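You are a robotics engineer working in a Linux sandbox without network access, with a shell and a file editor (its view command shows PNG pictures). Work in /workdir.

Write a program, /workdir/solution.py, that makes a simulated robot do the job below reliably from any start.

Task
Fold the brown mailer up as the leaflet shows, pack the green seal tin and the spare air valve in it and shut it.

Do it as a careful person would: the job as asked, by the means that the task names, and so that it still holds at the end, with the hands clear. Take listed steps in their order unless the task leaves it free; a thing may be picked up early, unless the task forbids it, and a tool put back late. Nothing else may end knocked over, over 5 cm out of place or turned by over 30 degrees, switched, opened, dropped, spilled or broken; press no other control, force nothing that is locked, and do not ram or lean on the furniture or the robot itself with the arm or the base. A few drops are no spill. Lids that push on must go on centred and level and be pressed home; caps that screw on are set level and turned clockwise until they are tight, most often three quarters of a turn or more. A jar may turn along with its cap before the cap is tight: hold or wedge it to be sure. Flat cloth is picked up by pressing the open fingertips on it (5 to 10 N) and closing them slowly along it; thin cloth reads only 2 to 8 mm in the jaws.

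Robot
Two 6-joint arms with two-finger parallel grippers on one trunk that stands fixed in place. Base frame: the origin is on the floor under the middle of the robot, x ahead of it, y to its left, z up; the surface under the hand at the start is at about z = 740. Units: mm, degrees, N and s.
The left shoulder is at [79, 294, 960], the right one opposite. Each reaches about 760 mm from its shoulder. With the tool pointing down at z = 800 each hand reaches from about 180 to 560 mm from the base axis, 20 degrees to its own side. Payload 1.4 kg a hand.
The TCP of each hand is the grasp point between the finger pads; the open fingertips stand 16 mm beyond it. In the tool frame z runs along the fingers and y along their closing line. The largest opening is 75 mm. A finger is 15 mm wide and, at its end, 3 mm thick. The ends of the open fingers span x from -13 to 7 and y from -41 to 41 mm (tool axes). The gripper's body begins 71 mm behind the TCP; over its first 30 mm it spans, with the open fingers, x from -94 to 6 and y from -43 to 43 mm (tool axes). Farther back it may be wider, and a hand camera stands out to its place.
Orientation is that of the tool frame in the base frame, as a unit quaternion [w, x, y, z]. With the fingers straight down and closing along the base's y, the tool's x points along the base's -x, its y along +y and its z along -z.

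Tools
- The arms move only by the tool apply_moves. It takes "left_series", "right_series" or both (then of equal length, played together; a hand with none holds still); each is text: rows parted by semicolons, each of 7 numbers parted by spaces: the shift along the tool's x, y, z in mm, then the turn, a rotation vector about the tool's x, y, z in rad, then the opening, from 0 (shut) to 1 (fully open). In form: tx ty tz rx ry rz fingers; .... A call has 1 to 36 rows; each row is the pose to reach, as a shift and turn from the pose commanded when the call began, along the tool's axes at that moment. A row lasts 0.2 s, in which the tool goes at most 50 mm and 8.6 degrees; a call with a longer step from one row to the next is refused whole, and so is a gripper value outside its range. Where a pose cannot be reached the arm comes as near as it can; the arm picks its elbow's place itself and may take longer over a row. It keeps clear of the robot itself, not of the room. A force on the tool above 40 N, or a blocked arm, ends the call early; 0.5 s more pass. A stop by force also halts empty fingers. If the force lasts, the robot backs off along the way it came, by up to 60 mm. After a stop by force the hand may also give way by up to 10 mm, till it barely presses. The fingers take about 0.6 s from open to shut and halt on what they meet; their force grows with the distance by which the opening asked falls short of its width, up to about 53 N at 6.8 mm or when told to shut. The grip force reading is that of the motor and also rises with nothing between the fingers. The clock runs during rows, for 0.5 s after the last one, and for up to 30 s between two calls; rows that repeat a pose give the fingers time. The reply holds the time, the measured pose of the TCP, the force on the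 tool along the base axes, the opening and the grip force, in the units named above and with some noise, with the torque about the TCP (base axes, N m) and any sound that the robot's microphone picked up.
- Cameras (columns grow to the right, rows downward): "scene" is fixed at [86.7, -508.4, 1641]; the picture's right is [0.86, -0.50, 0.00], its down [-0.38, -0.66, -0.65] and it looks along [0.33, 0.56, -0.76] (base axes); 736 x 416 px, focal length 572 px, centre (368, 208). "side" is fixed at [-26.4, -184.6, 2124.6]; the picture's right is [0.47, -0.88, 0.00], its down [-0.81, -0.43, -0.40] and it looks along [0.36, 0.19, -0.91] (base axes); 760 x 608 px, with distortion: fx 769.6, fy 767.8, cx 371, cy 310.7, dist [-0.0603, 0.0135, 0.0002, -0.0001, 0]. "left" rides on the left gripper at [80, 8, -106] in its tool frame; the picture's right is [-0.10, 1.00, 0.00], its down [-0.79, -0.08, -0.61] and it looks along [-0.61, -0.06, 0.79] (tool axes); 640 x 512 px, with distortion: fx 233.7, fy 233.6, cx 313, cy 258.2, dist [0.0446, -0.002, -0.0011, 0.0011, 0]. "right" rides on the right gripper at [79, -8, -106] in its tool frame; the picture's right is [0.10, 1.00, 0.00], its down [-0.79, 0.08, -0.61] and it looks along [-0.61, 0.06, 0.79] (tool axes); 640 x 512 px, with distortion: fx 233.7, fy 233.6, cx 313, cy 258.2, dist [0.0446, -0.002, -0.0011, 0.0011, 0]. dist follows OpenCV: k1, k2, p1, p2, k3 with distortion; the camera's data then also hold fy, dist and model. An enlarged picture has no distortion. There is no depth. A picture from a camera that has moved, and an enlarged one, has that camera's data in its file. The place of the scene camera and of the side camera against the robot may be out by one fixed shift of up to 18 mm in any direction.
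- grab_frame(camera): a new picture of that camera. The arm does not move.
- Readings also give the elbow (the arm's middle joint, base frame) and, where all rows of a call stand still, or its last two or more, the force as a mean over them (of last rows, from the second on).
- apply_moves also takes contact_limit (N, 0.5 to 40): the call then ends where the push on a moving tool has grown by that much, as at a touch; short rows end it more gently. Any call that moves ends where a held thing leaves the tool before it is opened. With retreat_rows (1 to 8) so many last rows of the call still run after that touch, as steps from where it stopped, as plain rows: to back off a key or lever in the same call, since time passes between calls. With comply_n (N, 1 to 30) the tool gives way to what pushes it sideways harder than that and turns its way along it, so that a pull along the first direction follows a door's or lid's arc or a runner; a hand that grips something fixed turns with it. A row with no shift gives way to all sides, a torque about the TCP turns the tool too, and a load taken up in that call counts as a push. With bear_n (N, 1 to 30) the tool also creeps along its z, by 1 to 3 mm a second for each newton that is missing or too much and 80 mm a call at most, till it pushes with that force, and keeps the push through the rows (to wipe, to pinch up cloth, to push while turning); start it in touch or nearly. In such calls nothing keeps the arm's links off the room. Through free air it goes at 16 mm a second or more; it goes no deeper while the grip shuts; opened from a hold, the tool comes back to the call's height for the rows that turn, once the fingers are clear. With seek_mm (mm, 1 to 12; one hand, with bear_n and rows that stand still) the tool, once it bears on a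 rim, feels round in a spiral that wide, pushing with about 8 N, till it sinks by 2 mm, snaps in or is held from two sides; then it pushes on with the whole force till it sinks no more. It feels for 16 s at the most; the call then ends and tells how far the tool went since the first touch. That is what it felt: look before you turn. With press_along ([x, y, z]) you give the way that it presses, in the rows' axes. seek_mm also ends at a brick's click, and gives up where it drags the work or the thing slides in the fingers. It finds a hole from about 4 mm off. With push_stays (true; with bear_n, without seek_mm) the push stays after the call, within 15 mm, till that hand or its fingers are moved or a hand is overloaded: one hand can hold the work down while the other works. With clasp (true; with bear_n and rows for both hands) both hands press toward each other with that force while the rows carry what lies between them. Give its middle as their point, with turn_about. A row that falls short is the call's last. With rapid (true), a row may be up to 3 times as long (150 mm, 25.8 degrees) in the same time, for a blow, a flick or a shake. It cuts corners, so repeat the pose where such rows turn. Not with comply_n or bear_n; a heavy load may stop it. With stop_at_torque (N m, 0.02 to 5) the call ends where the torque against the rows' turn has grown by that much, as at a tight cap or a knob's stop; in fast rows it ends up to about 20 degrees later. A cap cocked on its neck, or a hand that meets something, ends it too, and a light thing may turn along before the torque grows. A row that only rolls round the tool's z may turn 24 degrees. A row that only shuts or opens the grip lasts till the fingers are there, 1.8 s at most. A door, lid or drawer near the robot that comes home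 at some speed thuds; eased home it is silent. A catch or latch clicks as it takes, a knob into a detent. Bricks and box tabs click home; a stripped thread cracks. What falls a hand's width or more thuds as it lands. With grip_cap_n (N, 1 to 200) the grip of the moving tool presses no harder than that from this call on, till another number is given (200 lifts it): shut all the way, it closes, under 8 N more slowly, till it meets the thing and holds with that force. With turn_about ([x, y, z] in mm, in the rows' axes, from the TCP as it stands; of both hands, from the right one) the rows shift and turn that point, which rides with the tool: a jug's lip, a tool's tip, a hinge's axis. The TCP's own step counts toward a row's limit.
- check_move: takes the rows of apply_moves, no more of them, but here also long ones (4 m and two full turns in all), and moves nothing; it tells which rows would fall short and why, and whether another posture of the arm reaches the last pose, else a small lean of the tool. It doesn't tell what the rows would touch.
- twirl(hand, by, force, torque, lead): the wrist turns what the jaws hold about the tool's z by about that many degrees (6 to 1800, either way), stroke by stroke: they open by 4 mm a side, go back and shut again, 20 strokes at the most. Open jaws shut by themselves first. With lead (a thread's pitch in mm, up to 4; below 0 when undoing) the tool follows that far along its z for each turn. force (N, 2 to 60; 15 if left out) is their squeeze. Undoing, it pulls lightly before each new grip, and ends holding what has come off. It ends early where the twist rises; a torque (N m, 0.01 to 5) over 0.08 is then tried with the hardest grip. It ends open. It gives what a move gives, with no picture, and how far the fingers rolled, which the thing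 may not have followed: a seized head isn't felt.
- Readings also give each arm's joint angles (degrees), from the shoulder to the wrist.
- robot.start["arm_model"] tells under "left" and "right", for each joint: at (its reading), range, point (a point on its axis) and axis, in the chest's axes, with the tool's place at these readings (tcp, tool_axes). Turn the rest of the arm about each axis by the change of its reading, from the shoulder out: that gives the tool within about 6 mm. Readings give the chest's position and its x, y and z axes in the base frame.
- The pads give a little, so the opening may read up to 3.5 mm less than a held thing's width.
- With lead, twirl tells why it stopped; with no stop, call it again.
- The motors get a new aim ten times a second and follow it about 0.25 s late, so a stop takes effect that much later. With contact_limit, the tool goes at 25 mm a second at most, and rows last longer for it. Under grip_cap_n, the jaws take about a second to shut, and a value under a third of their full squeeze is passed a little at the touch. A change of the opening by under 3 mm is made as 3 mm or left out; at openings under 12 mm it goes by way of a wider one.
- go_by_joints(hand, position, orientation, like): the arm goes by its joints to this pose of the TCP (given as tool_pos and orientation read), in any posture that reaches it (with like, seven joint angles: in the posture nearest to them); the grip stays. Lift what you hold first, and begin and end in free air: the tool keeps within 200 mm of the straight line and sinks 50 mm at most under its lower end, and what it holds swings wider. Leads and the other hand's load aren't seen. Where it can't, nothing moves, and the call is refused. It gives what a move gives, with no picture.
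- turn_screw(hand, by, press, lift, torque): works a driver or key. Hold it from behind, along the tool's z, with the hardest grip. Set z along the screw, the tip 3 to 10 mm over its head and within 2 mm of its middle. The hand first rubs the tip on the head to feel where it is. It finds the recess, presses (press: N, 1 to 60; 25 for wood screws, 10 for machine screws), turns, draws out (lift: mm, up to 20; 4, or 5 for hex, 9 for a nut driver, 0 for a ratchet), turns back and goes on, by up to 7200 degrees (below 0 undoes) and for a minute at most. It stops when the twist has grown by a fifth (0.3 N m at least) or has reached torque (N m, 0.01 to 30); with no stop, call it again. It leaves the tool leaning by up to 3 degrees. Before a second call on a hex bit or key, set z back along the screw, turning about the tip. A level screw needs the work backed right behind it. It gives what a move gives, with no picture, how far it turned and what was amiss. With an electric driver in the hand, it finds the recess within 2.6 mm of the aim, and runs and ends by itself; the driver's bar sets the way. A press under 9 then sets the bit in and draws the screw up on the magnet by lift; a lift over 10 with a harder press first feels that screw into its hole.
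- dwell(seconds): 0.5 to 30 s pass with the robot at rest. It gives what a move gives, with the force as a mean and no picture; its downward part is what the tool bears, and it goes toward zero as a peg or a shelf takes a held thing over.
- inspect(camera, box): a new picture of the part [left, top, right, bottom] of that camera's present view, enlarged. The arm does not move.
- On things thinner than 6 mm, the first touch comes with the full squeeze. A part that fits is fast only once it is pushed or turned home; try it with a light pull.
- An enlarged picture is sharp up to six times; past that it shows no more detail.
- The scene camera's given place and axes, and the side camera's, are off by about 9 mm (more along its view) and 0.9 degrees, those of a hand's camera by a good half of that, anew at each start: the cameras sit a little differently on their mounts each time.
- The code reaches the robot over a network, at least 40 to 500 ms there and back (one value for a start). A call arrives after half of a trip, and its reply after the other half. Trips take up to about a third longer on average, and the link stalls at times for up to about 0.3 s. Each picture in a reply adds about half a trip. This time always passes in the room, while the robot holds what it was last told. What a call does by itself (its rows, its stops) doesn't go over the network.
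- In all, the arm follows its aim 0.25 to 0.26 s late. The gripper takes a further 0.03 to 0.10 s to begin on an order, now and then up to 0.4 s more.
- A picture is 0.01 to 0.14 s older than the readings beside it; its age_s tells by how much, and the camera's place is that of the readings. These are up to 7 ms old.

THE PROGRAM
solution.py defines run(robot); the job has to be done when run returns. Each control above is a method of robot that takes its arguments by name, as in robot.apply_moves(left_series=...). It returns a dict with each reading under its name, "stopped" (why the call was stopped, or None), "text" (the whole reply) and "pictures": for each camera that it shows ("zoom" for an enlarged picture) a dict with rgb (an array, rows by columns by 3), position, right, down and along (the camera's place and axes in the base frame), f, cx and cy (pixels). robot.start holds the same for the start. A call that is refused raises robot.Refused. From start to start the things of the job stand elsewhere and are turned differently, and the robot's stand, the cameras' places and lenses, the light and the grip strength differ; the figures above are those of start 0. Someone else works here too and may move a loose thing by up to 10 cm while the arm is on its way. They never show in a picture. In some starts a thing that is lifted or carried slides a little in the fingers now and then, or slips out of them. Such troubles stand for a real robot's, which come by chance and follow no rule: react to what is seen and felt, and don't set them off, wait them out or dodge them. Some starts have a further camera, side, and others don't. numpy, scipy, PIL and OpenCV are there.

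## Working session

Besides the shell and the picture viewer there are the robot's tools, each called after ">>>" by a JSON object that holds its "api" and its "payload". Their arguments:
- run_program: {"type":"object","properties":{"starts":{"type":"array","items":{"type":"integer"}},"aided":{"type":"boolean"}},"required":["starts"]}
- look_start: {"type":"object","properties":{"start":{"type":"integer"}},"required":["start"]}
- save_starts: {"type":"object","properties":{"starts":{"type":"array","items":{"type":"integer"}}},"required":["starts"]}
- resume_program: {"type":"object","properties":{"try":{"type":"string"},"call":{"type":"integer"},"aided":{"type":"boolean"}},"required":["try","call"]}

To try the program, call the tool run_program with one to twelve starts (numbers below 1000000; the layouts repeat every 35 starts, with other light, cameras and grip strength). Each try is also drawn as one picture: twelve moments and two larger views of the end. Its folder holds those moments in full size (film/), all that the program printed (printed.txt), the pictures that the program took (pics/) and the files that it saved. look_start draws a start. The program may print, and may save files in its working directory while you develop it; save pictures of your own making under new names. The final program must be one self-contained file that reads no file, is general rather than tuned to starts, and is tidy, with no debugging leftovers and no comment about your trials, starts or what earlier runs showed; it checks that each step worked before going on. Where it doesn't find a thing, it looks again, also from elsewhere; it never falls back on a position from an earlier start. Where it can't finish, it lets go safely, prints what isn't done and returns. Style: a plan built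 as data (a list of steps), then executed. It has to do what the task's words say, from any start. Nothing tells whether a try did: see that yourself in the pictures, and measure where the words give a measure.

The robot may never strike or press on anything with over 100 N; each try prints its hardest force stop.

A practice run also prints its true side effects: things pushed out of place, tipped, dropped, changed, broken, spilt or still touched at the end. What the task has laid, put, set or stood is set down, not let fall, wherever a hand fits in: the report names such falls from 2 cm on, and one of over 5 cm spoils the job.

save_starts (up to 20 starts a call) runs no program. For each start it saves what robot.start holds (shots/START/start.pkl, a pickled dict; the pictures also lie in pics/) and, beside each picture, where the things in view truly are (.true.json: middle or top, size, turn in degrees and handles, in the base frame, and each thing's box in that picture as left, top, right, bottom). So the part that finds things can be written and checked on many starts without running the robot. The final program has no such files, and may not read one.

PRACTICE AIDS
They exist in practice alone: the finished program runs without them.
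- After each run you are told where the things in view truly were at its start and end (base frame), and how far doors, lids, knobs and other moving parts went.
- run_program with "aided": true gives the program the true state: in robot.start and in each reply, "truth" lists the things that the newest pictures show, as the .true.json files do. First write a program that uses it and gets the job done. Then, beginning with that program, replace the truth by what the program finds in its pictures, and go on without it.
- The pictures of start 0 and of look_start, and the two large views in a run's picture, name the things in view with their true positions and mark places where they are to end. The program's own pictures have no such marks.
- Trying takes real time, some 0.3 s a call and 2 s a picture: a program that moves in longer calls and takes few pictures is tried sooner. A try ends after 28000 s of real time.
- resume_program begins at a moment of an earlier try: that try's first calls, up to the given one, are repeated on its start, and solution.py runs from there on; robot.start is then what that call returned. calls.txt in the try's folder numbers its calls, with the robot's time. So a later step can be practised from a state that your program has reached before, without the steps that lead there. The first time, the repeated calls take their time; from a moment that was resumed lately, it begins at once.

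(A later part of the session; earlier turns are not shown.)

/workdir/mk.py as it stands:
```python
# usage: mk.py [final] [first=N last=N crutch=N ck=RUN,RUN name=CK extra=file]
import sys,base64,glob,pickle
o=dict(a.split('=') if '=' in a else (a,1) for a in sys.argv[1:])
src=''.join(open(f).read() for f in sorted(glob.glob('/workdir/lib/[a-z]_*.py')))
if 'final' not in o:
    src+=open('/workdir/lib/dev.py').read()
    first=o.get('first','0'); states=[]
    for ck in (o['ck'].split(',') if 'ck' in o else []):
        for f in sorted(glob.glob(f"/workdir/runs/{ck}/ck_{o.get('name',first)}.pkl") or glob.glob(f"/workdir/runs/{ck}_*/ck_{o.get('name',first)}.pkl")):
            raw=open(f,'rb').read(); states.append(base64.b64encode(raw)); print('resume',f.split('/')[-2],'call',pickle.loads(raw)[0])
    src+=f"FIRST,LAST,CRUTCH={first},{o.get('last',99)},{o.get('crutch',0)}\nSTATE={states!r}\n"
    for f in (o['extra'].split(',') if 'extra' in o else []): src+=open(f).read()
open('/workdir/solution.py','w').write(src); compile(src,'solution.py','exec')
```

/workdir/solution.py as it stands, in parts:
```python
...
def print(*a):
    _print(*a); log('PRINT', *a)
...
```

```bash
cd /workdir && ls && wc -l lib/*.py && cat lib/i_plan.py
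```

```text
L.py
calib.py
clear.py
col.py
dry.py
ed.py
env.py
feas.py
final_149.py
final_154.py
fingerfit.py
fingerfit2.py
fit2.py
geo.py
lg.sh
lib
lib_154
mk.py
old
pics
plan.py
rect.py
rf.py
rooms.pkl
runs
sh.py
sheet.py
shots
sm.py
solution.py
src
start0
summ.py
t1.py
t2.py
t3.py
t4.py
top.py
v
x
    89 lib/a_math.py
   269 lib/b_arm.py
   174 lib/c_view.py
   197 lib/d_mailer.py
   129 lib/dev.py
    68 lib/e_eyes.py
   145 lib/f_poses.py
    94 lib/g_room.py
   881 lib/h_job.py
    57 lib/i_plan.py
  2103 total
# ---------------------------------------------------------------- the plan

@dataclass
class Step:
    name: str
    action: object
    arguments: tuple = ()
    tries: int = 3


PLAN = [
    Step("find the blank and calibrate", Job.survey),
    Step("make room: the valve", Job.clear, (VALVE,), 5),
    Step("make room: the tin", Job.clear, (TIN,), 5),
    Step("turn the blank", Job.turn_blank),
    Step("raise the back wall", Job.raise_back),
    Step("raise the front wall", Job.raise_front),
    Step("fold the left ears in", Job.fold_ears, (LEFT,)),
    Step("fold the right ears in", Job.fold_ears, (RIGHT,)),
    Step("hold both walls upright", Job.square_walls, (RIGHT,)),
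    Step("raise the right side", Job.raise_side, (RIGHT,), 4),
    Step("roll the right side in and lock it", Job.lock_side, (RIGHT,), 1),
    Step("let go of the half-locked tray", Job.let_go),
    Step("raise the left side", Job.raise_side, (LEFT,), 4),
    Step("roll the left side in and lock it", Job.lock_side, (LEFT,), 1),
    Step("let go of the finished tray", Job.let_go),
    Step("pack the valve", Job.pack, (VALVE, 33), 5),
    Step("pack the tin", Job.pack, (TIN, 25), 5),
    Step("fold the right wing", Job.fold_wing, (RIGHT,)),
    Step("fold the left wing", Job.fold_wing, (LEFT,)),
    Step("fold the tuck flap", Job.fold_flap, (RIGHT,)),
    Step("tuck the flap in", Job.tuck_flap, (RIGHT,)),
    Step("press the lid home", Job.press_lid, (RIGHT,)),
]


def carry_out(step, job, refusal):
    for _ in range(step.tries):
        try:
            step.action(job, *step.arguments)
            return True
        except (Failed, refusal) as trouble:
            print(f"{step.name}: {trouble}")
        try:
            job.let_go()
        except (Failed, refusal) as trouble:
            print(f"letting go: {trouble}")
    return False


def run(robot):
    job = Job(robot)
    for number, step in enumerate(PLAN):
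        if not carry_out(step, job, robot.Refused):
            print("Not done:", "; ".join(rest.name for rest in PLAN[number:]))
            return
    print("The mailer is folded, packed and shut.")
```

```bash
cd /workdir && cat lib/h_job.py
```

```text
# ---------------------------------------------------------------- the steps
# Each starts with free hands or with the hold that the step before has left, and raises Failed if its check fails.

CARRIER = {TIN: LEFT, VALVE: RIGHT}
GRIP_WIDTH = {TIN: (47, 56), VALVE: (19, 36)}
GRIP_OFFSET = {TIN: 6, VALVE: 10}
FULL_GRIP = 200
HELD_FRONT = 86
FLAP_CREASING = -28, 108
# Rows of the flap's angle, the fingers' outward lean, their opening and, if given, their push.
SIDE_RAISING = (30, 52, 0), (50, 52, 10), (70, 50, 25), (88, 48, 40)
SIDE_ROLLING = (20, 46, 40, 33), (45, 42, 42, 33), (70, 40, 44, 31), (95, 42, 48, 28)
SIDE_RETAKING = (22, 55, 55, 75), (42, 50, 55, 75), (60, 44, 52, 72), (75, 38, 47, 62), (88, 34, 42, 50)
SIDE_SETTING = (115, 34, 45, 28), (135, 22, 36, 29, 2), (160, 8, 22, 31, 1)


class Job:
    def __init__(self, robot):
        self.body = Body(robot)
        self.eyes = Eyes(self.body)
        self.move = self.body.move
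        self.mailer = self.holder = self.carried = self.room = None
        self.stations, self.seen, self.locked = {}, {}, []
        self.floor = 0.0

    # ---- looking

    def watch(self, *hands):
        """Brings these hands to where they overlook the mailer."""
        away = {hand: pose for hand in hands for pose in [lookout(hand, self.mailer)]
                if np.linalg.norm(pose.tip - self.body.pose(hand).tip) > 30 or self.body.gap(hand) < 70}
        if away:
            self.move(away, step=40, swing=True)
        for hand, pose in away.items():
            if np.linalg.norm(self.body.lag(hand)) > 18:
                self.body.jump(hand, pose)

    def locate(self, *loose, doubt=15):
        """Corrects the mailer's place, which may be so many millimetres out, and its loose creases from both hands' pictures."""
        self.follow()
        views = [self.eyes.look(hand) for hand in HANDS]
        fits = [fit_mailer(views, self.mailer, loose, doubt)]
        if fits[0][1] > 0.07 and doubt >= 15:
            fits.append(fit_mailer(views, search_mailer(views, self.mailer, loose), loose, doubt))
        fitted, misfit = min(fits, key=lambda fit: fit[1])
        require(misfit < 0.15, "the mailer does not look as it should")
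        self.mailer.place, self.mailer.angles = fitted.place, fitted.angles
        if self.holder:
            self.attach(self.holder[0])

    def likeliest(self, crease, *angles):
        """Takes for a crease the one of these angles that both hands' pictures bear out best."""
        m, views = self.mailer, [self.eyes.look(hand) for hand in HANDS]
        m.angles[crease] = max(angles, key=lambda angle: m.changed(np.r_[m.place, angle], [crease]).agreement(views))
        return m.angles[crease]

    def find_blank(self):
        """Finds the flat blank wherever it lies, first from the lookouts, then with the scene camera too."""
        self.watch(*HANDS)
        views = [self.eyes.look(hand) for hand in HANDS]
        for more in ([], ["scene"]):
            maps = [view.from_above(BOARD, 1.0 * view.card - view.table)[0] for view in views + [*map(self.eyes.grab, more)]]
            blank, share = match_blank(sum(maps), np.arange(0, 360, 4))
            if share > 0.9:
                self.mailer.place = blank.place
                return self.locate()
        raise Failed("the blank is not in view")

    def survey(self):
        """Finds table and blank, and calibrates both arms and their cameras on the blank."""
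        body, eyes = self.body, self.eyes
        eyes.sightings = []
        for hand in HANDS:
            body.arms[hand].calibration = np.zeros(len(CALIBRATION_SPREAD))
            body.jump(hand, pointing(vec(320, -220 * SIDE[hand], TABLE + 200), 180, 5))
        self.move({hand: body.aimed(hand).moved(gap=75) for hand in HANDS}, hold=2)
        views = [eyes.look(hand) for hand in HANDS] + [eyes.grab("scene")]
        edge = find_table(views)
        evidence = sum(view.from_above(BOARD, 1.0 * view.card - view.table)[0] for view in views)
        self.mailer, share = match_blank(evidence, np.arange(0, 360, 4))
        require(share > 0.6, "the blank is not in view")
        self.watch(*HANDS)
        for hand in HANDS:
            mounted = False
            for pose in calibration_tour(hand, *self.mailer.place[:2]):
                self.move({hand: pose}, step=40, swing=True, hold=1)
                view = eyes.look(hand)
                mounted = mounted or eyes.find_mount(hand, view)
                eyes.sight_blank(hand, view, self.mailer)
            self.watch(hand)
        for hand in HANDS:
            view = eyes.look(hand)
            eyes.sight_blank(hand, view, self.mailer)
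            misses = [miss for miss, sighting in zip(eyes.miss, eyes.sightings) if sighting[0] == hand]
            require(sum(miss < 3 for miss in misses) >= max(6, len(misses) - 1), "the pictures of the blank disagree")
            views.append(view)
        for name in CARRIER:
            found = Sighting.best(find_thing(view, name) for view in views)
            self.seen[name] = [found.centre] if found else []
        self.plan_stations(edge)

    def plan_stations(self, edge):
        for y, height in ((240, 170), (330, 210)):
            self.move({LEFT: pointing(vec(365, y, TABLE + height), 180, 28, 75)}, step=40, swing=True)
            leaflet = find_leaflet(self.eyes.look(LEFT), edge)
            if leaflet:
                self.room = Room(self.body.arms, edge, *leaflet)
                self.stations = {name: self.room.station(name) for name in STATIONS}
                return
        raise Failed("the leaflet is not in view")

    # ---- holding the mailer

    def attach(self, hand):
        pose = self.body.pose(hand)
        self.holder = hand, self.mailer.local(pose.tip), self.mailer.axes.T @ pose.R

    def holds(self, hand):
        return self.holder is not None and self.holder[0] == hand

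    def follow(self):
        """Takes the mailer's place from the hand that holds it."""
        if self.holder:
            (hand, tip, axes), m = self.holder, self.mailer
            pose = self.body.pose(hand)
            m.place[2] = wrap(heading(pose.R[:, 1]) - heading(axes[:, 1]))
            m.place[:2] = (pose.tip - m.axes @ tip)[:2]

    def stands_at(self, station):
        off = self.mailer.place - self.stations[station]
        return np.linalg.norm(off[:2]) < 20 and abs(wrap(off[2])) < 5

    def carry(self, station, lift=20):
        """Sets the held mailer down where the next step can reach it, and leans on it a little."""
        self.follow()
        (hand, tip, axes), start = self.holder, self.mailer.place
        way = self.stations[station] - start
        way[2] = wrap(way[2])

        def at(part, height, press=0):
            m = Mailer(start + part * way)
            return Pose(m.point(tip) + height * UP, m.axes @ axes, push=(0, 0, -press))

        parts = 0, 0.25, 0.5, 0.75, 1
        self.watch(OTHER[hand])
        self.move({hand: [at(part, lift) for part in parts] + [at(1, 10)],
                   OTHER[hand]: [lookout(OTHER[hand], Mailer(start + part * way)) for part in parts]}, step=20)
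        self.move({hand: [at(1, 1), at(1, 1, 5)]}, step=4)
        require(self.body.gap(hand) > 1, "the mailer has slipped")
        self.locate()

    def bring(self, station, *loose):
        """Moves the finished tray, unless it stands well where it is."""
        self.watch(*HANDS)
        self.locate(*loose)
        if not self.stands_at(station) and self.room.spare(station, self.mailer.place).min() < 25:
            self.hold_tray()
            self.carry(station, 10)
            self.release_front()
            self.watch(LEFT)
            self.locate(*loose)

    def present(self, hand):
        """Has the other hand hold the box where this one can work on its own side."""
        if self.holder and not self.stands_at(hand):
            self.carry(hand)
        (self.hold_side if OTHER[hand] in self.locked else self.hold_front)(OTHER[hand])
        if not self.stands_at(hand):
            self.carry(hand)

    def hold_front(self, hand):
        if self.holds(hand):
            return
        self.release_front()
        m = self.mailer
        self.watch(*HANDS)
        self.locate("back")
        angle = m.angles["front"]
        self.move({hand: front_grip(m, hand, angle, 50, up=100)}, step=35, swing=True)
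        self.move({hand: front_grip(m, hand, angle, 50)}, step=15)
        self.body.settle(hand)
        self.move({hand: front_grip(m, hand, angle, 0)}, hold=2, grip_cap_n=FULL_GRIP)
        require(1 < self.body.gap(hand) < 5, "the front wall is not in the jaws")
        self.move({hand: front_grip(m, hand, HELD_FRONT, press=9)}, step=10)
        m.angles["front"] = HELD_FRONT
        self.attach(hand)
        self.locate()

    def release_front(self, angle=88):
        if self.holder:
            self.follow()
            (hand, _, _), m, self.holder = self.holder, self.mailer, None
            lean = about(m.axes[:, 0], m.angles["front"] - angle)
            pose = self.body.pose(hand).turned(m.point(FRONT_CREASE), lean)
            m.angles["front"] = angle
            self.move({hand: pose}, step=10)
            self.move({hand: pose.moved(gap=36)}, hold=1)
            self.move({hand: [pose.moved(lean @ m.axes @ (x * SIDE[hand], y, z)) for x, y, z in ((12, 0, 35), (35, -25, 80))]}, step=25)

    def hold_tray(self):
        m = self.mailer
        self.move({LEFT: tray_grip(m, 40, away=55)}, step=30, swing=True)
        self.move({LEFT: tray_grip(m, 40)}, step=15)
        self.body.settle(LEFT)
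        self.move({LEFT: tray_grip(m, 0)}, hold=3, grip_cap_n=FULL_GRIP)
        require(1 < self.body.gap(LEFT) < 5, "the front wall is not in the jaws")
        self.move({LEFT: tray_grip(m, press=7)}, step=5)
        self.attach(LEFT)

    def hold_side(self, hand):
        """Takes hold of a locked side wall."""
        if self.holds(hand):
            return
        m = self.mailer
        self.watch(*HANDS)
        self.locate()
        self.move({hand: side_grip(m, hand, 100, 30, y=-56)}, step=30, swing=True)
        self.move({hand: side_grip(m, hand, 36, 30)}, step=12, grip_cap_n=FULL_GRIP)
        self.body.settle(hand)
        self.move({hand: side_grip(m, hand, 36)}, hold=3, grip_cap_n=25)
        require(5 < self.body.gap(hand) < 14, "the side wall is not in the jaws")
        self.move({hand: side_grip(m, hand, 36, press=6)}, step=5)
        self.attach(hand)

    def release_side(self, hand):
        self.follow()
        self.holder, pose = None, self.body.pose(hand)
        self.move({hand: [pose, pose.moved(gap=30)]}, step=10, hold=2, grip_cap_n=FULL_GRIP)
        self.move({hand: pose.moved(self.mailer.axes @ (0, -20, 70))}, step=20)

    def let_go(self):
        """Lowers what is carried just over the table, opens both hands and draws them back along their fingers."""
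        carrier, self.carried = self.carried, None
        if carrier and self.body.pose(carrier).tip[2] < TABLE + 55:
            pose = self.body.pose(carrier)
            self.move({carrier: Pose(vec(*pose.tip[:2], TABLE + 11), pose.R)}, step=8)
        self.follow()
        hands, self.holder = sorted(HANDS, key=lambda hand: self.body.arms[hand].push[2], reverse=True), None
        for hand in hands:
            pose = self.body.pose(hand)
            if pose.tip[2] < TABLE + 230:
                self.move({hand: pose}, step=10)
                self.move({hand: pose.moved(gap=min(75, self.body.gap(hand) + 20))}, hold=2, grip_cap_n=FULL_GRIP)
                self.move({hand: pose.moved(25 * UP - 55 * pose.R[:, 2])}, step=15)

    # ---- the loose things

    def find(self, name):
        """Looks for a thing from above: where it was last seen, then all over its side of the table."""
        hand = CARRIER[name]
        spots = [(self.room.edge + x, -SIDE[hand] * y) for y in (300, 170, 450) for x in (80, 200, 330)]
        for spot in self.seen[name] + spots:
            for _ in range(3):
                toward = heading(self.body.arms[hand].shoulder[:2] - spot)
                poses = [pointing(vec(*spot, TABLE + 110) + level(toward) * (2 * lean - 30), toward, lean, 75)
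                         for lean in (5, 10, 0, 15, -5, -10, *range(20, 75, 5))]
                pose = max(poses, key=lambda each: min(self.room.clearance(hand, each), 30))
                if self.room.clearance(hand, pose) < 0:
                    break
                self.move({hand: pose}, step=40, swing=True)
                found = find_thing(self.eyes.look(hand), name)
                if not found:
                    break
                close, spot = np.linalg.norm(found.centre - spot) < 50, found.centre
                if close and found.whole:
                    self.seen[name] = [spot]
                    return found.centre, found.yaw
        raise Failed(f"the {name} is not in view")

    def best_grasp(self, name, centre, yaw, leans):
        """The camera's heading and the lean with which the thing can be taken; None if it is out of reach."""
        def spare(grasp):
            return min(self.room.clearance(CARRIER[name], pointing(vec(*centre, TABLE + height), *grasp)) for height in (9, 70))

        cameras = np.arange(90, 271, 15) if name == TIN else (yaw, yaw + 180)
        grasp = max(((camera, lean) for camera in cameras for lean in leans),
                    key=lambda each: min(spare(each), 35) - abs(each[1] - PACKING_LEAN) / 10 - 2 * cos(each[0]))
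        return grasp if spare(grasp) > 12 else None

    def pull_nearer(self, name, centre):
        """Presses a fingertip on a thing that lies too far away to be gripped, and draws it toward the robot."""
        hand = CARRIER[name]
        toward, goal = heading(self.body.arms[hand].shoulder[:2] - centre), centre + 130 * unit(self.parking(name) - centre)

        def at(lean, place, height, press=0):
            axes = frame(-level(toward) * sin(lean) - UP * cos(lean), level(toward + 90 * SIDE[hand]))
            return Pose(vec(*place, TABLE + height), axes, 0, push=(0, 0, -press))

        leans = [lean for lean in (45, 55, 62, 68)
                 if all(self.room.clearance(hand, at(lean, place, 20)) > 15 for place in (centre, goal))]
        require(leans, f"the {name} is out of reach")
        self.move({hand: at(leans[0], centre, 90)}, step=30, swing=True)
        self.move({hand: at(leans[0], centre, 38)}, step=10)
        self.body.settle(hand)
        stroke = (centre, 24), (centre, 19, 6), (goal, 19, 6), (goal, 22), (goal, 100)
        self.move({hand: [at(leans[0], *row) for row in stroke]}, step=8)
        self.seen[name] = [goal]

    def pick(self, name, leans):
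        """Takes a thing off the table; gives the lean of the grasp."""
        hand = CARRIER[name]
        for _ in range(5):
            centre, yaw = self.find(name)
            grasp = self.best_grasp(name, centre, yaw, leans)
            if grasp is None:
                self.pull_nearer(name, centre)
                continue
< truncated lines 308-596 >
...s.update(front=HELD_FRONT, back=62)
        self.locate("back")
        self.attach(hand)
        self.carry(LEFT, 30)

    def fold_ears(self, hand):
        m = self.mailer
        self.present(hand)

        def front(angle, radius=37, height=36, force=0):
            return ear_pusher(m, hand, -1, angle, np.interp(angle, (0, 90), (12, 0)), 0, radius, height, force)

        def back_from_behind(angle):
            forward = np.interp(angle, (0, 60), (10, 25))
            return ear_pusher(m, hand, 1, angle, forward, -95, 22 + 6 * sin(angle), 22 + 10 * sin(angle), 3.5)

        def back(angle, radius=31, force=0):
            return ear_pusher(m, hand, 1, angle, np.interp(angle, (20, 90), (38, 21)), 9, radius, 28, force)

        self.move({hand: front(-25, height=90)}, step=35, swing=True)
        self.move({hand: [front(-25)] + [front(angle, force=2) for angle in range(0, 141, 20)] + [front(168, force=4)]}, step=12)
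        self.body.wait(5)
        self.move({hand: [front(130), front(100), front(65), front(55, 70, 70)]}, step=20)
        m.angles[hand + " front ear"] = 95
        self.follow()
        self.move({hand: [leaning(m, hand, (x, y, 22), 48, 10, -90) for x, y in ((185, 20), (170, 92), (112, 92))]}, step=20)
        self.move({hand: [back_from_behind(angle) for angle in range(0, 91, 18)]}, step=12)
        self.follow()
        self.move({hand: [leaning(m, hand, (165, 15, 40), 48, 30, -95), leaning(m, hand, (150, 48, 30), 48, 38, 5)]
                   + [back(angle, force=2.5) for angle in range(22, 163, 20)] + [back(180, force=4.5)]}, step=12)
        self.body.wait(7)
        self.move({hand: [back(135, 26), back(100, 24), leaning(m, hand, (150, 20, 70), 48, 21, 10)]}, step=20)
        m.angles.update({hand + " back ear": 92, "back": 62})
        self.watch(hand)
        self.locate("back")

    def pinch_ears(self, hand, y, height, back=90):
        """Shuts the jaws on what stands of the ears at this spot."""
        m = self.mailer
        self.move({hand: ear_grip(m, hand, y - 10, 90, 44, back=back)}, step=30, swing=True)
        self.move({hand: ear_grip(m, hand, y, height, 44, back=back)}, step=12, grip_cap_n=FULL_GRIP)
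        self.move({hand: ear_grip(m, hand, y, height, 16, back=back)}, hold=1)
        self.body.settle(hand)
        self.move({hand: ear_grip(m, hand, y, height, back=back)}, hold=3)
        require(1 < self.body.gap(hand) < 5, "the ear is not in the jaws")

    def square_walls(self, hand):
        """One hand draws the back wall upright by its ear; the other pinches both its ears, which holds both walls upright."""
        m, other = self.mailer, OTHER[hand]
        self.present(hand)
        back = m.angles["back"]
        self.pinch_ears(hand, 20, 38, back)
        self.move({hand: [ear_grip(m, hand, 20, 38, back=angle, press=2) for angle in np.linspace(back, 88, 4)[1:]]}, step=5)
        m.angles["back"] = 87
        self.release_front()
        self.attach(hand)
        self.watch(other)
        for _ in range(3):
            self.locate("back")
            short = 87 - m.angles["back"]
            if abs(short) < 1.3:
                break
            self.move({hand: self.body.aimed(hand).turned(m.point(BACK_CREASE), about(m.axes[:, 0], short), push=(0, 0, -2))}, step=5)
            self.attach(hand)
        self.pinch_ears(other, 9, 26)
        self.move({other: self.body.pose(other).moved(push=(0, 0, -3))}, step=5)
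        self.release_side(hand)
        self.attach(other)
        self.watch(hand)
        self.locate("back")
        require(m.angles["back"] > 84, "the back wall is not upright")

    def raise_side(self, hand):
        """Lifts the box to get a fingertip under the side flap, and pushes the flap upright."""
        m, other = self.mailer, OTHER[hand]
        if not self.holder:
            self.watch(*HANDS)
            self.locate("back", hand + " outer")
            if not self.locked:
                self.square_walls(hand)
        self.present(hand)
        held = self.body.aimed(other)
        self.move({hand: straddle(m, hand, 250, 70, 52), other: held.moved(42 * UP)}, step=30, swing=True)
        self.move({hand: straddle(m, hand, 240, 12, 52)}, step=15)
        self.body.settle(hand)
        self.move({hand: straddle(m, hand, 200, 12, 52)}, step=10)
        self.move({hand: side_raiser(m, hand, 11, 52, 0, 1), other: held.moved(10 * UP)}, step=7)
        self.move({hand: side_raiser(m, hand, 15, 52, 0, 1), other: held}, step=3)
        self.move({hand: [side_raiser(m, hand, *row) for row in SIDE_RAISING]}, step=10)
        require(self.body.gap(other) > 1, "the mailer has slipped")
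        require(self.likeliest(hand + " outer", 0, 40, 85) == 85, "the side flap has not come up")

    def roll_side(self, hand):
        """Rolls the inner wall of the raised side over the ears."""
        m = self.mailer
        self.move({hand: [side_roller(m, hand, *row) for row in SIDE_ROLLING]}, step=7)
        m.angles.update({hand + " outer": 89, hand + " top": 90, hand + " inner": 12, hand + " front ear": 89, hand + " back ear": 89})
        with suppress(Failed):
            self.locate()

    def retake_side(self, hand):
        """Lets a side that has not locked spring open, and rolls it over the ears again."""
        m = self.mailer
        self.move({hand: self.body.aimed(hand).moved(m.axes @ (0, -42, 75))}, step=20)
        m.angles.update({hand + " outer": 42, hand + " top": 43, hand + " inner": 68})
        self.watch(hand)
        self.locate("back", hand + " outer")
        if not self.locked:
            self.straighten_walls(hand)
        self.move({hand: side_retaker(m, hand, 26, 125, 55, 75)}, step=30, swing=True, grip_cap_n=FULL_GRIP)
        self.move({hand: [side_retaker(m, hand, *row) for row in SIDE_RETAKING] + [side_roller(m, hand, *SIDE_ROLLING[-1])]}, step=7)

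    def straighten_walls(self, hand):
        """Draws the front wall upright while the other hand, with a slack pinch on its ears, does so for the back wall."""
        m, body, other = self.mailer, self.body, OTHER[hand]
        clear_of_front = front_grip(m, hand, 85, 36, up=100, x=42)
        self.move({hand: clear_of_front}, step=35, swing=True)
        self.move({hand: front_grip(m, hand, 85, 36, up=38, x=30)}, step=15)
        body.settle(hand)
        self.move({hand: front_grip(m, hand, 85, 0, up=38, x=30)}, hold=2, grip_cap_n=FULL_GRIP)
        require(1 < body.gap(hand) < 5, "the front wall is not in the jaws")
        self.move({other: body.aimed(other)}, hold=3, grip_cap_n=4)
        upright = about(m.axes[:, 0], max(0, 87.5 - m.angles["back"]))
        self.move({hand: front_grip(m, hand, 90, press=6, up=38, x=30),
                   other: body.aimed(other).turned(m.point(BACK_CREASE), upright, push=(0, 0, -3))}, step=2, hold=3)
        self.move({other: body.aimed(other)}, hold=3, grip_cap_n=FULL_GRIP)
        self.move({hand: [body.pose(hand), body.pose(hand).moved(gap=36)]}, hold=2)
        self.move({hand: clear_of_front}, step=15)
        m.angles["front"] = 88
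        self.watch(hand)
        self.locate("back")

    def stroke_side(self, hand, clicks):
        """Squeezes the inner wall against the outer one and strokes it down in a slackening grip, till a new click is heard."""
        m, body = self.mailer, self.body

        def grip(height, gap=0, press=0):
            return side_grip(m, hand, height, gap, press, 30, -12)

        for _ in range(5):
            self.move({hand: grip(31, 20)}, step=5, hold=1, grip_cap_n=FULL_GRIP)
            self.move({hand: grip(35)}, step=2, hold=3)
            if body.gap(hand) < 12:
                break
        require(6 < body.gap(hand) < 12, "the inner wall does not come up to the outer one")
        height = 32
        for squeeze in (16, 10, 7, 4):
            if body.clicks == clicks:
                height -= np.clip((28 - body.force(hand)[2]) / 4, 0, 4)
                self.move({hand: grip(height, press=7)}, step=1.5, hold=3, grip_cap_n=squeeze)

    def open_on_side(self, hand):
        self.move({hand: self.body.pose(hand).moved(gap=max(30, self.body.gap(hand)))}, hold=3, grip_cap_n=FULL_GRIP)

    def lock_side(self, hand):
        """Rolls the raised side in and clicks it home. Its tab finds the slot only while the front and back walls stand upright."""
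        m, clicks = self.mailer, self.body.clicks
        for roll in (self.roll_side, *3 * [self.retake_side]):
            try:
                roll(hand)
                for row in SIDE_SETTING:
                    self.move({hand: side_roller(m, hand, *row)}, step=4)
                for _ in range(2):
                    if self.body.clicks == clicks:
                        self.stroke_side(hand, clicks)
                        self.open_on_side(hand)
            except Failed as trouble:
                print(f"locking the {hand} side: {trouble}")
                with suppress(Failed):
                    self.open_on_side(hand)
            if self.body.clicks > clicks:
                break
        else:
            raise Failed("the side wall's tab has not clicked")
        m.angles.update({"front": 89, "back": 90, hand + " outer": 90, hand + " top": 85, hand + " inner": 95})
        self.locked.append(hand)

    def hold_lid(self, hand):
        """Pinches lid and flap together at their crease, and leans on the box through them."""
        m = self.mailer
        self.bring("wings", "lid")
        self.move({hand: lid_grip(m, hand, 0, 50, 100, 45, 36)}, step=30, swing=True)
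        self.move({hand: lid_grip(m, hand, 0, -8, 55, 35, 36)}, step=15)
        self.body.settle(hand)
        self.move({hand: lid_grip(m, hand, 0, -8, 55, 35, 0)}, hold=3, grip_cap_n=FULL_GRIP)
        require(1 < self.body.gap(hand) < 5, "the lid is not in the jaws")
        self.move({hand: lid_grip(m, hand, 0, -8, 55, 35, press=7)}, step=5)
        self.attach(hand)

    def fold_wing(self, hand):
        m, other = self.mailer, OTHER[hand]
        self.hold_lid(other)
        self.move({hand: wing_pusher(m, hand, 0, 90, 28)}, step=30, swing=True)
        self.follow()
        self.move({hand: wing_pusher(m, hand, 0, behind=28)}, step=15)
        self.move({hand: [wing_pusher(m, hand, angle, force=3) for angle in range(0, 161, 20)]}, step=10)
        self.body.wait(5)
        self.move({hand: [wing_pusher(m, hand, angle) for angle in (130, 100, 70)] + [wing_pusher(m, hand, 50, 80)]}, step=15)
        self.follow()
        self.holder = None
        self.move({other: lid_grip(m, other, 0, -8, 55, 35)}, step=5)
        self.move({other: lid_grip(m, other, 0, -8, 55, 35, 30)}, hold=2)
        self.move({other: [lid_grip(m, other, 0, 50, 100, 45), lid_grip(m, other, 0, 40, 170, 45)]}, step=25)
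        self.watch(*HANDS)
        require(self.likeliest(hand + " wing", 0, 15, 92) == 92, "the wing has sprung back")

    def fold_flap(self, hand):
        """Creases the tuck flap and bends the lid back for it, while the left hand keeps the box from sliding and tipping."""
        m = self.mailer
        self.bring("flap", "lid", "flap")
        self.hold_tray()

        def grip(lid, flap, gap=None, press=0, up=24, x=30):
            return lid_grip(m, hand, flap, up, x, 30, gap, press, lid)

        start = vec(m.angles["lid"], max(m.angles["flap"], 0))
        self.move({hand: grip(*start, 36, up=65, x=70)}, step=30, swing=True)
        self.move({hand: grip(*start, 36)}, step=15)
        self.body.settle(hand)
        self.move({hand: grip(*start, 0)}, hold=3, grip_cap_n=FULL_GRIP)
        require(1 < self.body.gap(hand) < 5, "the flap is not in the jaws")
        self.move({hand: [grip(*angles, press=3) for angles in np.linspace(start, FLAP_CREASING, 7)]}, step=10)
        self.body.wait(3)
        self.move({hand: [grip(-14, 90, press=2), grip(0, 72)]}, step=10)
        self.move({hand: grip(0, 72, 24)}, hold=2)
        self.move({hand: grip(0, 72, up=80, x=62)}, step=20)
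        self.release_front()
        m.angles.update(lid=0, flap=70)
        self.watch(*HANDS)
        self.locate("lid", "flap")
        require(m.angles["flap"] > 45 + max(m.angles["lid"], 0), "the flap springs back too far")

    def tuck_flap(self, hand):
        """Wedges lid and flap in the jaws, and swings them down till the flap is behind the front wall.

        The lid is kept upright while the flap is bent: pressed on while it leans, it shoves the box away.
        """
        m, body = self.mailer, self.body
        m.angles.update(lid=min(m.angles["lid"], 30), flap=min(m.angles["flap"], 80))
        self.bring("flap", "lid", "flap")
        lid, flap = m.angles["lid"], m.angles["flap"]
        self.move({hand: roof_grip(m, hand, lid, flap, 52, above=25)}, step=25, swing=True)
        self.move({hand: roof_grip(m, hand, lid, flap, 52, above=4)}, step=10)
        body.settle(hand)
        self.move({hand: [roof_grip(m, hand, max(lid, row[0]), *row[1:], press=4)
                          for row in ((0, 88, 48), (1, 105, 44), (4, 122))]}, step=6)
        m.angles.update(lid=14, flap=115)
        for enough in (111, 109, 107, 107):
            self.move({hand: body.aimed(hand).moved(gap=body.gap(hand) - 4, push=(0, 0, -4))}, hold=2)
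            self.locate("lid", "flap")
            if m.angles["flap"] > enough:
                break
            require(m.angles["lid"] < lid + 42, "the lid gives way before the flap is bent")
            self.move({hand: roof_grip(m, hand, max(lid, m.angles["lid"] - 12), 124, press=5)}, step=4)
            m.angles["flap"] = 116
        else:
            raise Failed("the flap does not bend far enough to pass the front wall")
        pose, hinge, lid, gap = body.pose(hand), m.point(LID_CREASE), m.angles["lid"], body.gap(hand)
        self.move({hand: [pose.turned(hinge, about(m.axes[:, 0], angle - lid), push=(0, 0, -3))
                          for angle in np.linspace(lid, 66, 6)[1:]]}, step=6)
        self.move({hand: [lid_pusher(m, hand, *row) for row in (
            (71, (66 - lid) / 2, gap, 3), (75, 5, gap + 2, 3), (82, 0, 44, 4), (90, 0, 48, 6))]}, step=5, hold=2)
        self.move({hand: body.aimed(hand).moved(60 * UP)}, step=15)
        m.angles.update(lid=84, flap=90)
        self.watch(hand)
        self.locate("lid", "flap")
        require(m.angles["lid"] > 70 and m.angles["flap"] > 80, "the flap is not behind the front wall")

    def press_lid(self, hand):
        m = self.mailer
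        self.watch(*HANDS)
        self.locate("lid")

        def at(height, press=0):
            return m.tool(hand, (0, -25, height), (-0.4, 0.2, -1), (1, -1, 0), 0, (0, 0, -press))

        self.move({hand: at(125)}, step=25, swing=True)
        self.move({hand: [at(68, 2), at(64, 5)]}, step=6, hold=2)
        self.move({hand: at(130)}, step=15)
        m.angles.update(lid=90, flap=89)
        self.watch(hand)
        self.body.wait(3)
        self.locate("lid")
        require(m.angles["lid"] > LID_SHUT - 2, "the lid does not stay shut")
```

```bash
cd /workdir && python3 mk.py final && wc -l solution.py && python3 -c "
import ast,re,collections
s=open('solution.py').read()
t=ast.parse(s)
names=collections.Counter(re.findall(r'[A-Za-z_][A-Za-z_0-9]*',s))
defs=[]
for n in ast.walk(t):
    if isinstance(n,(ast.FunctionDef,ast.ClassDef)): defs.append(n.name)
for n in t.body:
    if isinstance(n,ast.Assign):
        for tg in n.targets:
            for x in ast.walk(tg):
                if isinstance(x,ast.Name): defs.append(x.id)
    if isinstance(n,(ast.Import,ast.ImportFrom)):
        for a in n.names: defs.append(a.asname or a.name)
print([d for d in defs if names[d]<2])
print(max(len(l) for l in s.splitlines()))
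" && sed -n 300,600p lib/h_job.py
```

```text
1974 solution.py
['run']
136
        """Takes a thing off the table; gives the lean of the grasp."""
        hand = CARRIER[name]
        for _ in range(5):
            centre, yaw = self.find(name)
            grasp = self.best_grasp(name, centre, yaw, leans)
            if grasp is None:
                self.pull_nearer(name, centre)
                continue

            def at(height, gap=None):
                return pointing(vec(*centre, TABLE + height) + GRIP_OFFSET[name] * level(grasp[0]), *grasp, gap)

            self.move({hand: at(60, 75)}, step=30, swing=True, grip_cap_n=FULL_GRIP)
            self.body.settle(hand)
            found = find_thing(self.eyes.look(hand), name)
            if (found and found.whole and np.linalg.norm(found.centre - centre) < 15
                    and (name == TIN or abs(sin(found.yaw - yaw)) < 0.25)):
                centre = found.centre
                self.move({hand: at(28)}, step=15)
                self.body.settle(hand)
                self.move({hand: at(8)}, step=8)
                self.move({hand: at(8, 0)}, hold=3, grip_cap_n=25)
                self.require_held(name)
                self.move({hand: at(40)}, step=15)
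                self.carried = hand
                return grasp[1]
        raise Failed(f"the {name} can't be taken")

    def require_held(self, name):
        low, high = GRIP_WIDTH[name]
        require(low < self.body.gap(CARRIER[name]) < high, f"the {name} is not in the jaws")

    def ferry(self, name, goal):
        """Carries the held thing to this pose; the hand turns on the way, or where it has more room."""
        hand, start = CARRIER[name], self.body.aimed(CARRIER[name])

        def tightness(way):
            poses = [self.body.arms[hand].true_pose(q) for q, *_ in self.body.rows({hand: way}, 30, False)[hand]]
            return sum(max(0, 20 - self.room.clearance(hand, Pose(p + R @ TIP, R))) ** 2 for p, R in poses)

        spots = start.tip, start.tip + 80 * X_AXIS, vec(*self.parking(name), start.tip[2])
        ways = [[goal]] + [[Pose(spot, start.R), Pose(spot, goal.R), goal] for spot in spots]
        self.move({hand: min(ways, key=tightness)}, step=20)
        self.seen[name].insert(0, self.body.pose(hand).tip[:2])
        require(np.linalg.norm(self.body.lag(hand)) < 25, f"the {name} can't be carried there")

    def set_down(self, name, pose):
        """Lowers the held thing from a little above this pose till it stands, and opens."""
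        hand = CARRIER[name]
        self.require_held(name)
        self.move({hand: [pose.moved(3 * UP), pose.moved(push=(0, 0, -1.5))]}, step=8, hold=1)
        self.move({hand: pose.moved(gap=self.body.gap(hand) + 9)}, hold=2, grip_cap_n=FULL_GRIP)
        self.carried = None

    def lane(self):
        """The limits to the right and left of what the mailer and the low hands sweep over."""
        y = {name: place[1] for name, place in self.stations.items()}
        return (min(y[LEFT] - 270, y[RIGHT] - 380, y["blank"] - 340, self.pivot()[1] - BLANK_RADIUS - 50),
                max(y[RIGHT] + 270, y[LEFT] + 370))

    def in_the_way(self, place):
        """Whether the mailer would meet a thing here while it is slid, turned and folded."""
        m, (right, left) = self.mailer, self.lane()
        rim, way = m.outline()[0][:, :2], (self.pivot() - m.point(BLANK_MIDDLE))[:2]
        now, *later = (np.linalg.norm(rim + part * way - place, axis=1).min() for part in np.linspace(0, 1, 12))
        return right < place[1] < left or now < 32 or min(later) < min(now, 53)

    def parking(self, name, lean=PACKING_LEAN):
        """A free place beside the lane from which the thing can be packed."""
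        hand = CARRIER[name]
        limit = self.lane()[hand == LEFT]
        spots = [vec(max(self.room.edge + 70, x), limit - SIDE[hand] * y) for y in range(25, 275, 25) for x in (390, 355, 320)]

        def merit(spot):
            spare = min(self.room.clearance(hand, pointing(vec(*spot, TABLE + height), 180, each))
                        for height in (8, 60) for each in (lean, PACKING_LEAN))
            return min(spare, 35) - 100 * self.in_the_way(spot + (0, 15 * SIDE[hand]))

        return max(spots, key=merit)

    def clear(self, name):
        """Puts a thing aside, unless it lies out of the way and within reach."""
        hand = CARRIER[name]
        centre, yaw = self.find(name)
        if self.in_the_way(centre) or self.best_grasp(name, centre, yaw, [PACKING_LEAN]) is None:
            lean = self.pick(name, range(-14, 50, 10))
            spot = self.parking(name, lean)
            pose = pointing(vec(*spot, TABLE + 8) + GRIP_OFFSET[name] * level(180), 180, lean)
            self.ferry(name, pose.moved(32 * UP))
            self.set_down(name, pose)
            self.move({hand: pose.moved(70 * UP)}, step=20)
            self.seen[name] = [spot]
            require(not self.in_the_way(self.find(name)[0]), f"the {name} is still in the way")
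        self.watch(hand)

    def look_into_box(self, name):
        """The outline of a thing that lies in the box, in the mailer's frame; None if it isn't there."""
        hand, m = CARRIER[name], self.mailer
        self.move({hand: [over_box(m, hand, 60, -60, 135, 0), over_box(m, hand, -20, -18, 125, 0)]}, step=30, swing=True)
        found = find_thing(self.eyes.look(hand), name)
        self.move({hand: over_box(m, hand, 40, -50, 135, 0)}, step=30)
        if found and found.whole and (abs(m.local(vec(*found.centre, TABLE))) < (85, 50, 1)).all():
            return m.local(np.c_[found.outline, np.full(len(found.outline), TABLE)])

    def put_in(self, name, x):
        hand, m = CARRIER[name], self.mailer
        self.watch(hand)
        self.pick(name, [PACKING_LEAN])

        def at(y, height, aside=0):
            return packer(m, hand, x + aside, y, height)

        beside = max((-30, -15, 0, 15, 30), key=lambda y: min(self.room.clearance(hand, at(y, 40, 160)), 30))
        self.ferry(name, at(beside, 40, 160))
        self.locate()
        self.require_held(name)
        self.move({hand: [at(beside, 90, 140), at(-25, 90), at(-10, 84), at(-7, 30)]}, step=20)
        self.body.settle(hand)
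        self.set_down(name, at(-7, 11))
        self.move({hand: [at(-10, 50), at(-45, 120)]}, step=15)

    def pack(self, name, x):
        """Lays a thing in the box, and sees that it leaves room for the tuck flap."""
        hand, m = CARRIER[name], self.mailer
        self.bring("wings")
        if self.look_into_box(name) is None:
            self.put_in(name, x)
        for _ in range(3):
            outline = self.look_into_box(name)
            require(outline is not None, f"the {name} is not in the box")
            (x, y, _), short = outline.mean(0), -37 - outline[:, 1].min()
            if short < 5:
                return self.watch(hand)
            stroke = [(max(y, -24) + way, height, press)
                      for way, height, press in ((0, 80, 0), (0, 26, 0), (0, 21, 4), (short, 21, 4), (short, 80, 0))]
            self.move({hand: [over_box(m, hand, SIDE[hand] * x, y, height, 0, press) for y, height, press in stroke]}, step=10)
        raise Failed(f"the {name} lies too near the front wall")

    # ---- folding

    def pivot(self):
        """Where the blank's middle can lie while it turns clear of the leaflet."""
        middle = Mailer(self.stations["blank"]).point(BLANK_MIDDLE)
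        while self.room.leaflet_gap(middle[None])[0] < BLANK_RADIUS + 15:
            middle[1] -= 10
        return middle

    def slider(self, hand, start, end):
        """The most upright fingers that reach both ends of a stroke; None if none do."""
        toward = heading(self.body.arms[hand].shoulder - (start + end) / 2)
        for lean in (0, 4, 8, 12, 16):
            axes = frame(-level(toward) * sin(lean) - UP * cos(lean), level(180 + 10 * SIDE[hand]))
            if all(self.room.clearance(hand, Pose(point + height * UP, axes)) > 10 for point in (start, end) for height in (0, 30)):
                return axes

    def stroke_blank(self, shift, angle):
        """Presses both fingertips on the blank and slides it; where only one reaches, that one draws it along."""
        middle, parts = self.mailer.point(BLANK_MIDDLE), np.linspace(0, 1, 9)
        tracks = {hand: [middle + part * shift + 95 * level((part - 0.5) * angle - 90 * SIDE[hand]) for part in parts]
                  for hand in HANDS}
        axes = {hand: self.slider(hand, track[0], track[-1]) for hand, track in tracks.items()}
        if any(each is None for each in axes.values()):
            track = [middle + 80 * unit(shift) + part * shift for part in parts]
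            hand = LEFT if track[4][1] > 0 else RIGHT
            tracks, axes = {hand: track}, {hand: self.slider(hand, track[0], track[-1])}
            require(axes[hand] is not None, "the blank is out of reach")

        def at(hand, point, height, push=(0, 0, 0)):
            return Pose(point + height * UP, axes[hand], 0, push=push)

        self.move({hand: at(hand, track[0], 30) for hand, track in tracks.items()}, step=35, swing=True)
        self.move({hand: at(hand, track[0], 14) for hand, track in tracks.items()}, step=10)
        self.body.settle(*tracks)
        depth = dict.fromkeys(tracks, 4)
        for _ in range(4):
            self.move({hand: at(hand, track[0], depth[hand], -8 * UP) for hand, track in tracks.items()}, step=7)
            light = [hand for hand in tracks if self.body.force(hand)[2] < 11]
            if not light:
                break
            depth.update({hand: depth[hand] - 2 for hand in light})
        self.move({hand: [at(hand, b, depth[hand], 6 * unit(b - a) - 8 * UP) for a, b in zip(track, track[1:])]
                   + [at(hand, track[-1], 4, -4 * UP)] for hand, track in tracks.items()}, step=7)
        self.move({hand: at(hand, track[-1], 35) for hand, track in tracks.items()}, step=15)

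    def turn_blank(self):
        """Slides and turns the blank till it lies before the robot with its lid to the right."""
        m, goal, share = self.mailer, Mailer(self.stations["blank"]), 0.55
        self.find_blank()
        for _ in range(20):
            rest = wrap(goal.place[2] - m.place[2])
            shift = (self.pivot() if abs(rest) > 25 else goal.point(BLANK_MIDDLE)) - m.point(BLANK_MIDDLE)
            if np.linalg.norm(shift) < 20 and abs(rest) < 6 and m.outline()[0][:, 0].min() > STAND_FRONT + 5:
                return
            if shift[1] < -60:
                shift[0] = min(shift[0], 0)
            distance, yaw = np.linalg.norm(shift), m.place[2]
            angle = np.clip(rest / share, -66, 66) if distance < 60 else 0
            self.stroke_blank(shift * min(1.2, 130 / distance), angle)
            self.find_blank()
            if abs(angle) > 15:
                share = np.clip(wrap(m.place[2] - yaw) / angle, 0.25, 0.9)
        raise Failed("the blank does not follow the fingers")

    def raise_back(self):
        """Pins the back wall and turns the rest of the blank up about its crease."""
        m, body = self.mailer, self.body
        m.tipped = True
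        self.watch(*HANDS)
        self.locate("back")
        self.move({LEFT: lifter(m, -119, 60 + 165 * sin(m.angles["back"])), RIGHT: back_pin(m, 50)}, step=40, swing=True)
        self.move({RIGHT: [back_pin(m, 14), back_pin(m, 3, 4)]}, step=6)
        self.move({RIGHT: back_pin(m, 3, 19)}, step=3)
        for force in (12, 12, 14, 10, 14, 12, 12):
            self.locate("back", doubt=2)
            if m.angles["back"] < 3.5:
                self.pry_front_edge(force)
            elif self.scoop_front_edge():
                break
        else:
            raise Failed("the blank's front edge does not come up")

        def sweep(angle, force=3):
            return lifter_on_arc(m, angle, np.interp(angle, (90, 135), (85, 66)),
                                 np.interp(angle, (60, 90, 135), (52, 35, 12)), along=force, lean=15)

        self.move({LEFT: [lifter_on_arc(m, 45, 105, 55, along=2, lean=15), lifter_on_arc(m, 65, 88, 52, along=2, lean=15)]}, step=12)
        self.move({LEFT: [sweep(angle) for angle in np.linspace(90, 133, 4)]}, step=15)
        body.wait(3)
        self.move({LEFT: [sweep(angle, 0) for angle in np.linspace(130, 70, 4)] + [lifter(m, -100, 120, 20)]}, step=20)
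        pin = back_pin(m, 3)
        self.move({RIGHT: [pin, pin.moved(3 * UP - 12 * pin.R[:, 2], 12), pin.moved(8 * UP - 30 * pin.R[:, 2], 20)]}, step=6)
        self.move({LEFT: lifter(m, -180, 150, 10), RIGHT: back_pin(m, 130, y=150, lean=25)}, step=25)
        m.angles["back"] = 78
        self.watch(*HANDS)
        self.locate("back")
        require(m.angles["back"] > 55, "the base does not stay up")

    def pry_front_edge(self, force):
        """Lifts the front edge by the friction of a pad that pushes against it, so that it stays off the table."""
        m = self.mailer

        def flat(y, height, inward=0, press=0):
            return lifter(m, y, height, 8, inward, press, gap=70)

        def lifted(angle, push, radius=164.3):
            return lifter_on_arc(m, angle, radius, 8 + 0.8 * angle, push, floor=self.floor, gap=70)

        self.move({LEFT: [flat(-124, 25), flat(-124, 10)]}, step=10)
        self.body.settle(LEFT)
        free = self.body.force(LEFT)[2]
        for height in (-2, -4, -6, -8, -10):
            self.move({LEFT: flat(-124, height, press=2)}, step=6)
            if self.body.force(LEFT)[2] > free + 4:
                break
        self.floor = m.local(self.body.pose(LEFT).tip)[2]
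        self.move({LEFT: [flat(-113, self.floor - 2, 3, 4), flat(-113, self.floor - 3, force, 7), lifted(2, force)]}, step=3)
        self.move({LEFT: [lifted(angle, force) for angle in (8, 15, 22, 29, 36)]}, step=6)
        self.move({LEFT: [lifted(26, 6), lifted(16, 3), lifted(12, 0, 182)]}, step=10)

    def scoop_front_edge(self):
        """Slips a slanting fingertip under the raised edge and lifts it; tells whether the blank came along."""
        m, floor = self.mailer, self.floor + 5
        under = self.floor + np.clip(164 * sin(m.angles["back"]) - 8, 5, 11)

        def lifted(angle, radius, pitch, radial=0, along=0):
            return lifter_on_arc(m, angle, radius, pitch, radial, along, pitch - 55 if pitch > 55 else 0, floor)

        self.move({LEFT: lifter(m, -140, 30, 30)}, step=15, hold=2)
        self.move({LEFT: [lifter(m, -130, under + 8, 45), lifter(m, -122, under, 45)]}, step=8)
        self.move({LEFT: [lifter(m, -104, under, 45, 3), lifted(8, 154, 55, 3),
                          lifted(20, 150, 65, 2, 1), lifted(34, 138, 65, 1, 2)]}, step=6)
        if self.likeliest("back", 3, 11, 22, 35) == 35:
            return True
        self.move({LEFT: lifted(25, 190, 45)}, step=15)
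        return False

    def raise_front(self):
        """Takes the front wall, brings the base down under it and creases it."""
        m, hand = self.mailer, RIGHT
        self.watch(*HANDS)
        self.locate("back")

        def grip(angle, tipped=0, **more):
            return front_grip(m, hand, angle, tipped=tipped, **more)

        tipped = m.angles["back"]
        self.move({hand: grip(tipped, tipped, gap=50, up=100)}, step=25, swing=True)
        self.move({hand: grip(tipped, tipped, gap=50)}, step=20)
        self.body.settle(hand)
        self.move({hand: grip(tipped, tipped, gap=0)}, hold=3, grip_cap_n=FULL_GRIP)
        require(1 < self.body.gap(hand) < 5, "the front wall is not in the jaws")
        self.move({hand: [grip(90 - 4 * part, tipped * part) for part in np.linspace(1, 0, 7)[1:]]}, step=15)
        m.tipped = False
        self.move({hand: [grip(angle, press=4) for angle in (100, 112, 124, 136, 147)]}, step=10)
        self.body.wait(8)
        self.move({hand: [grip(angle, press=2) for angle in (130, 115, 100)] + [grip(HELD_FRONT, press=6)]}, step=15)
        m.angles.update(front=HELD_FRONT, back=62)
        self.locate("back")
        self.attach(hand)
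        self.carry(LEFT, 30)
```

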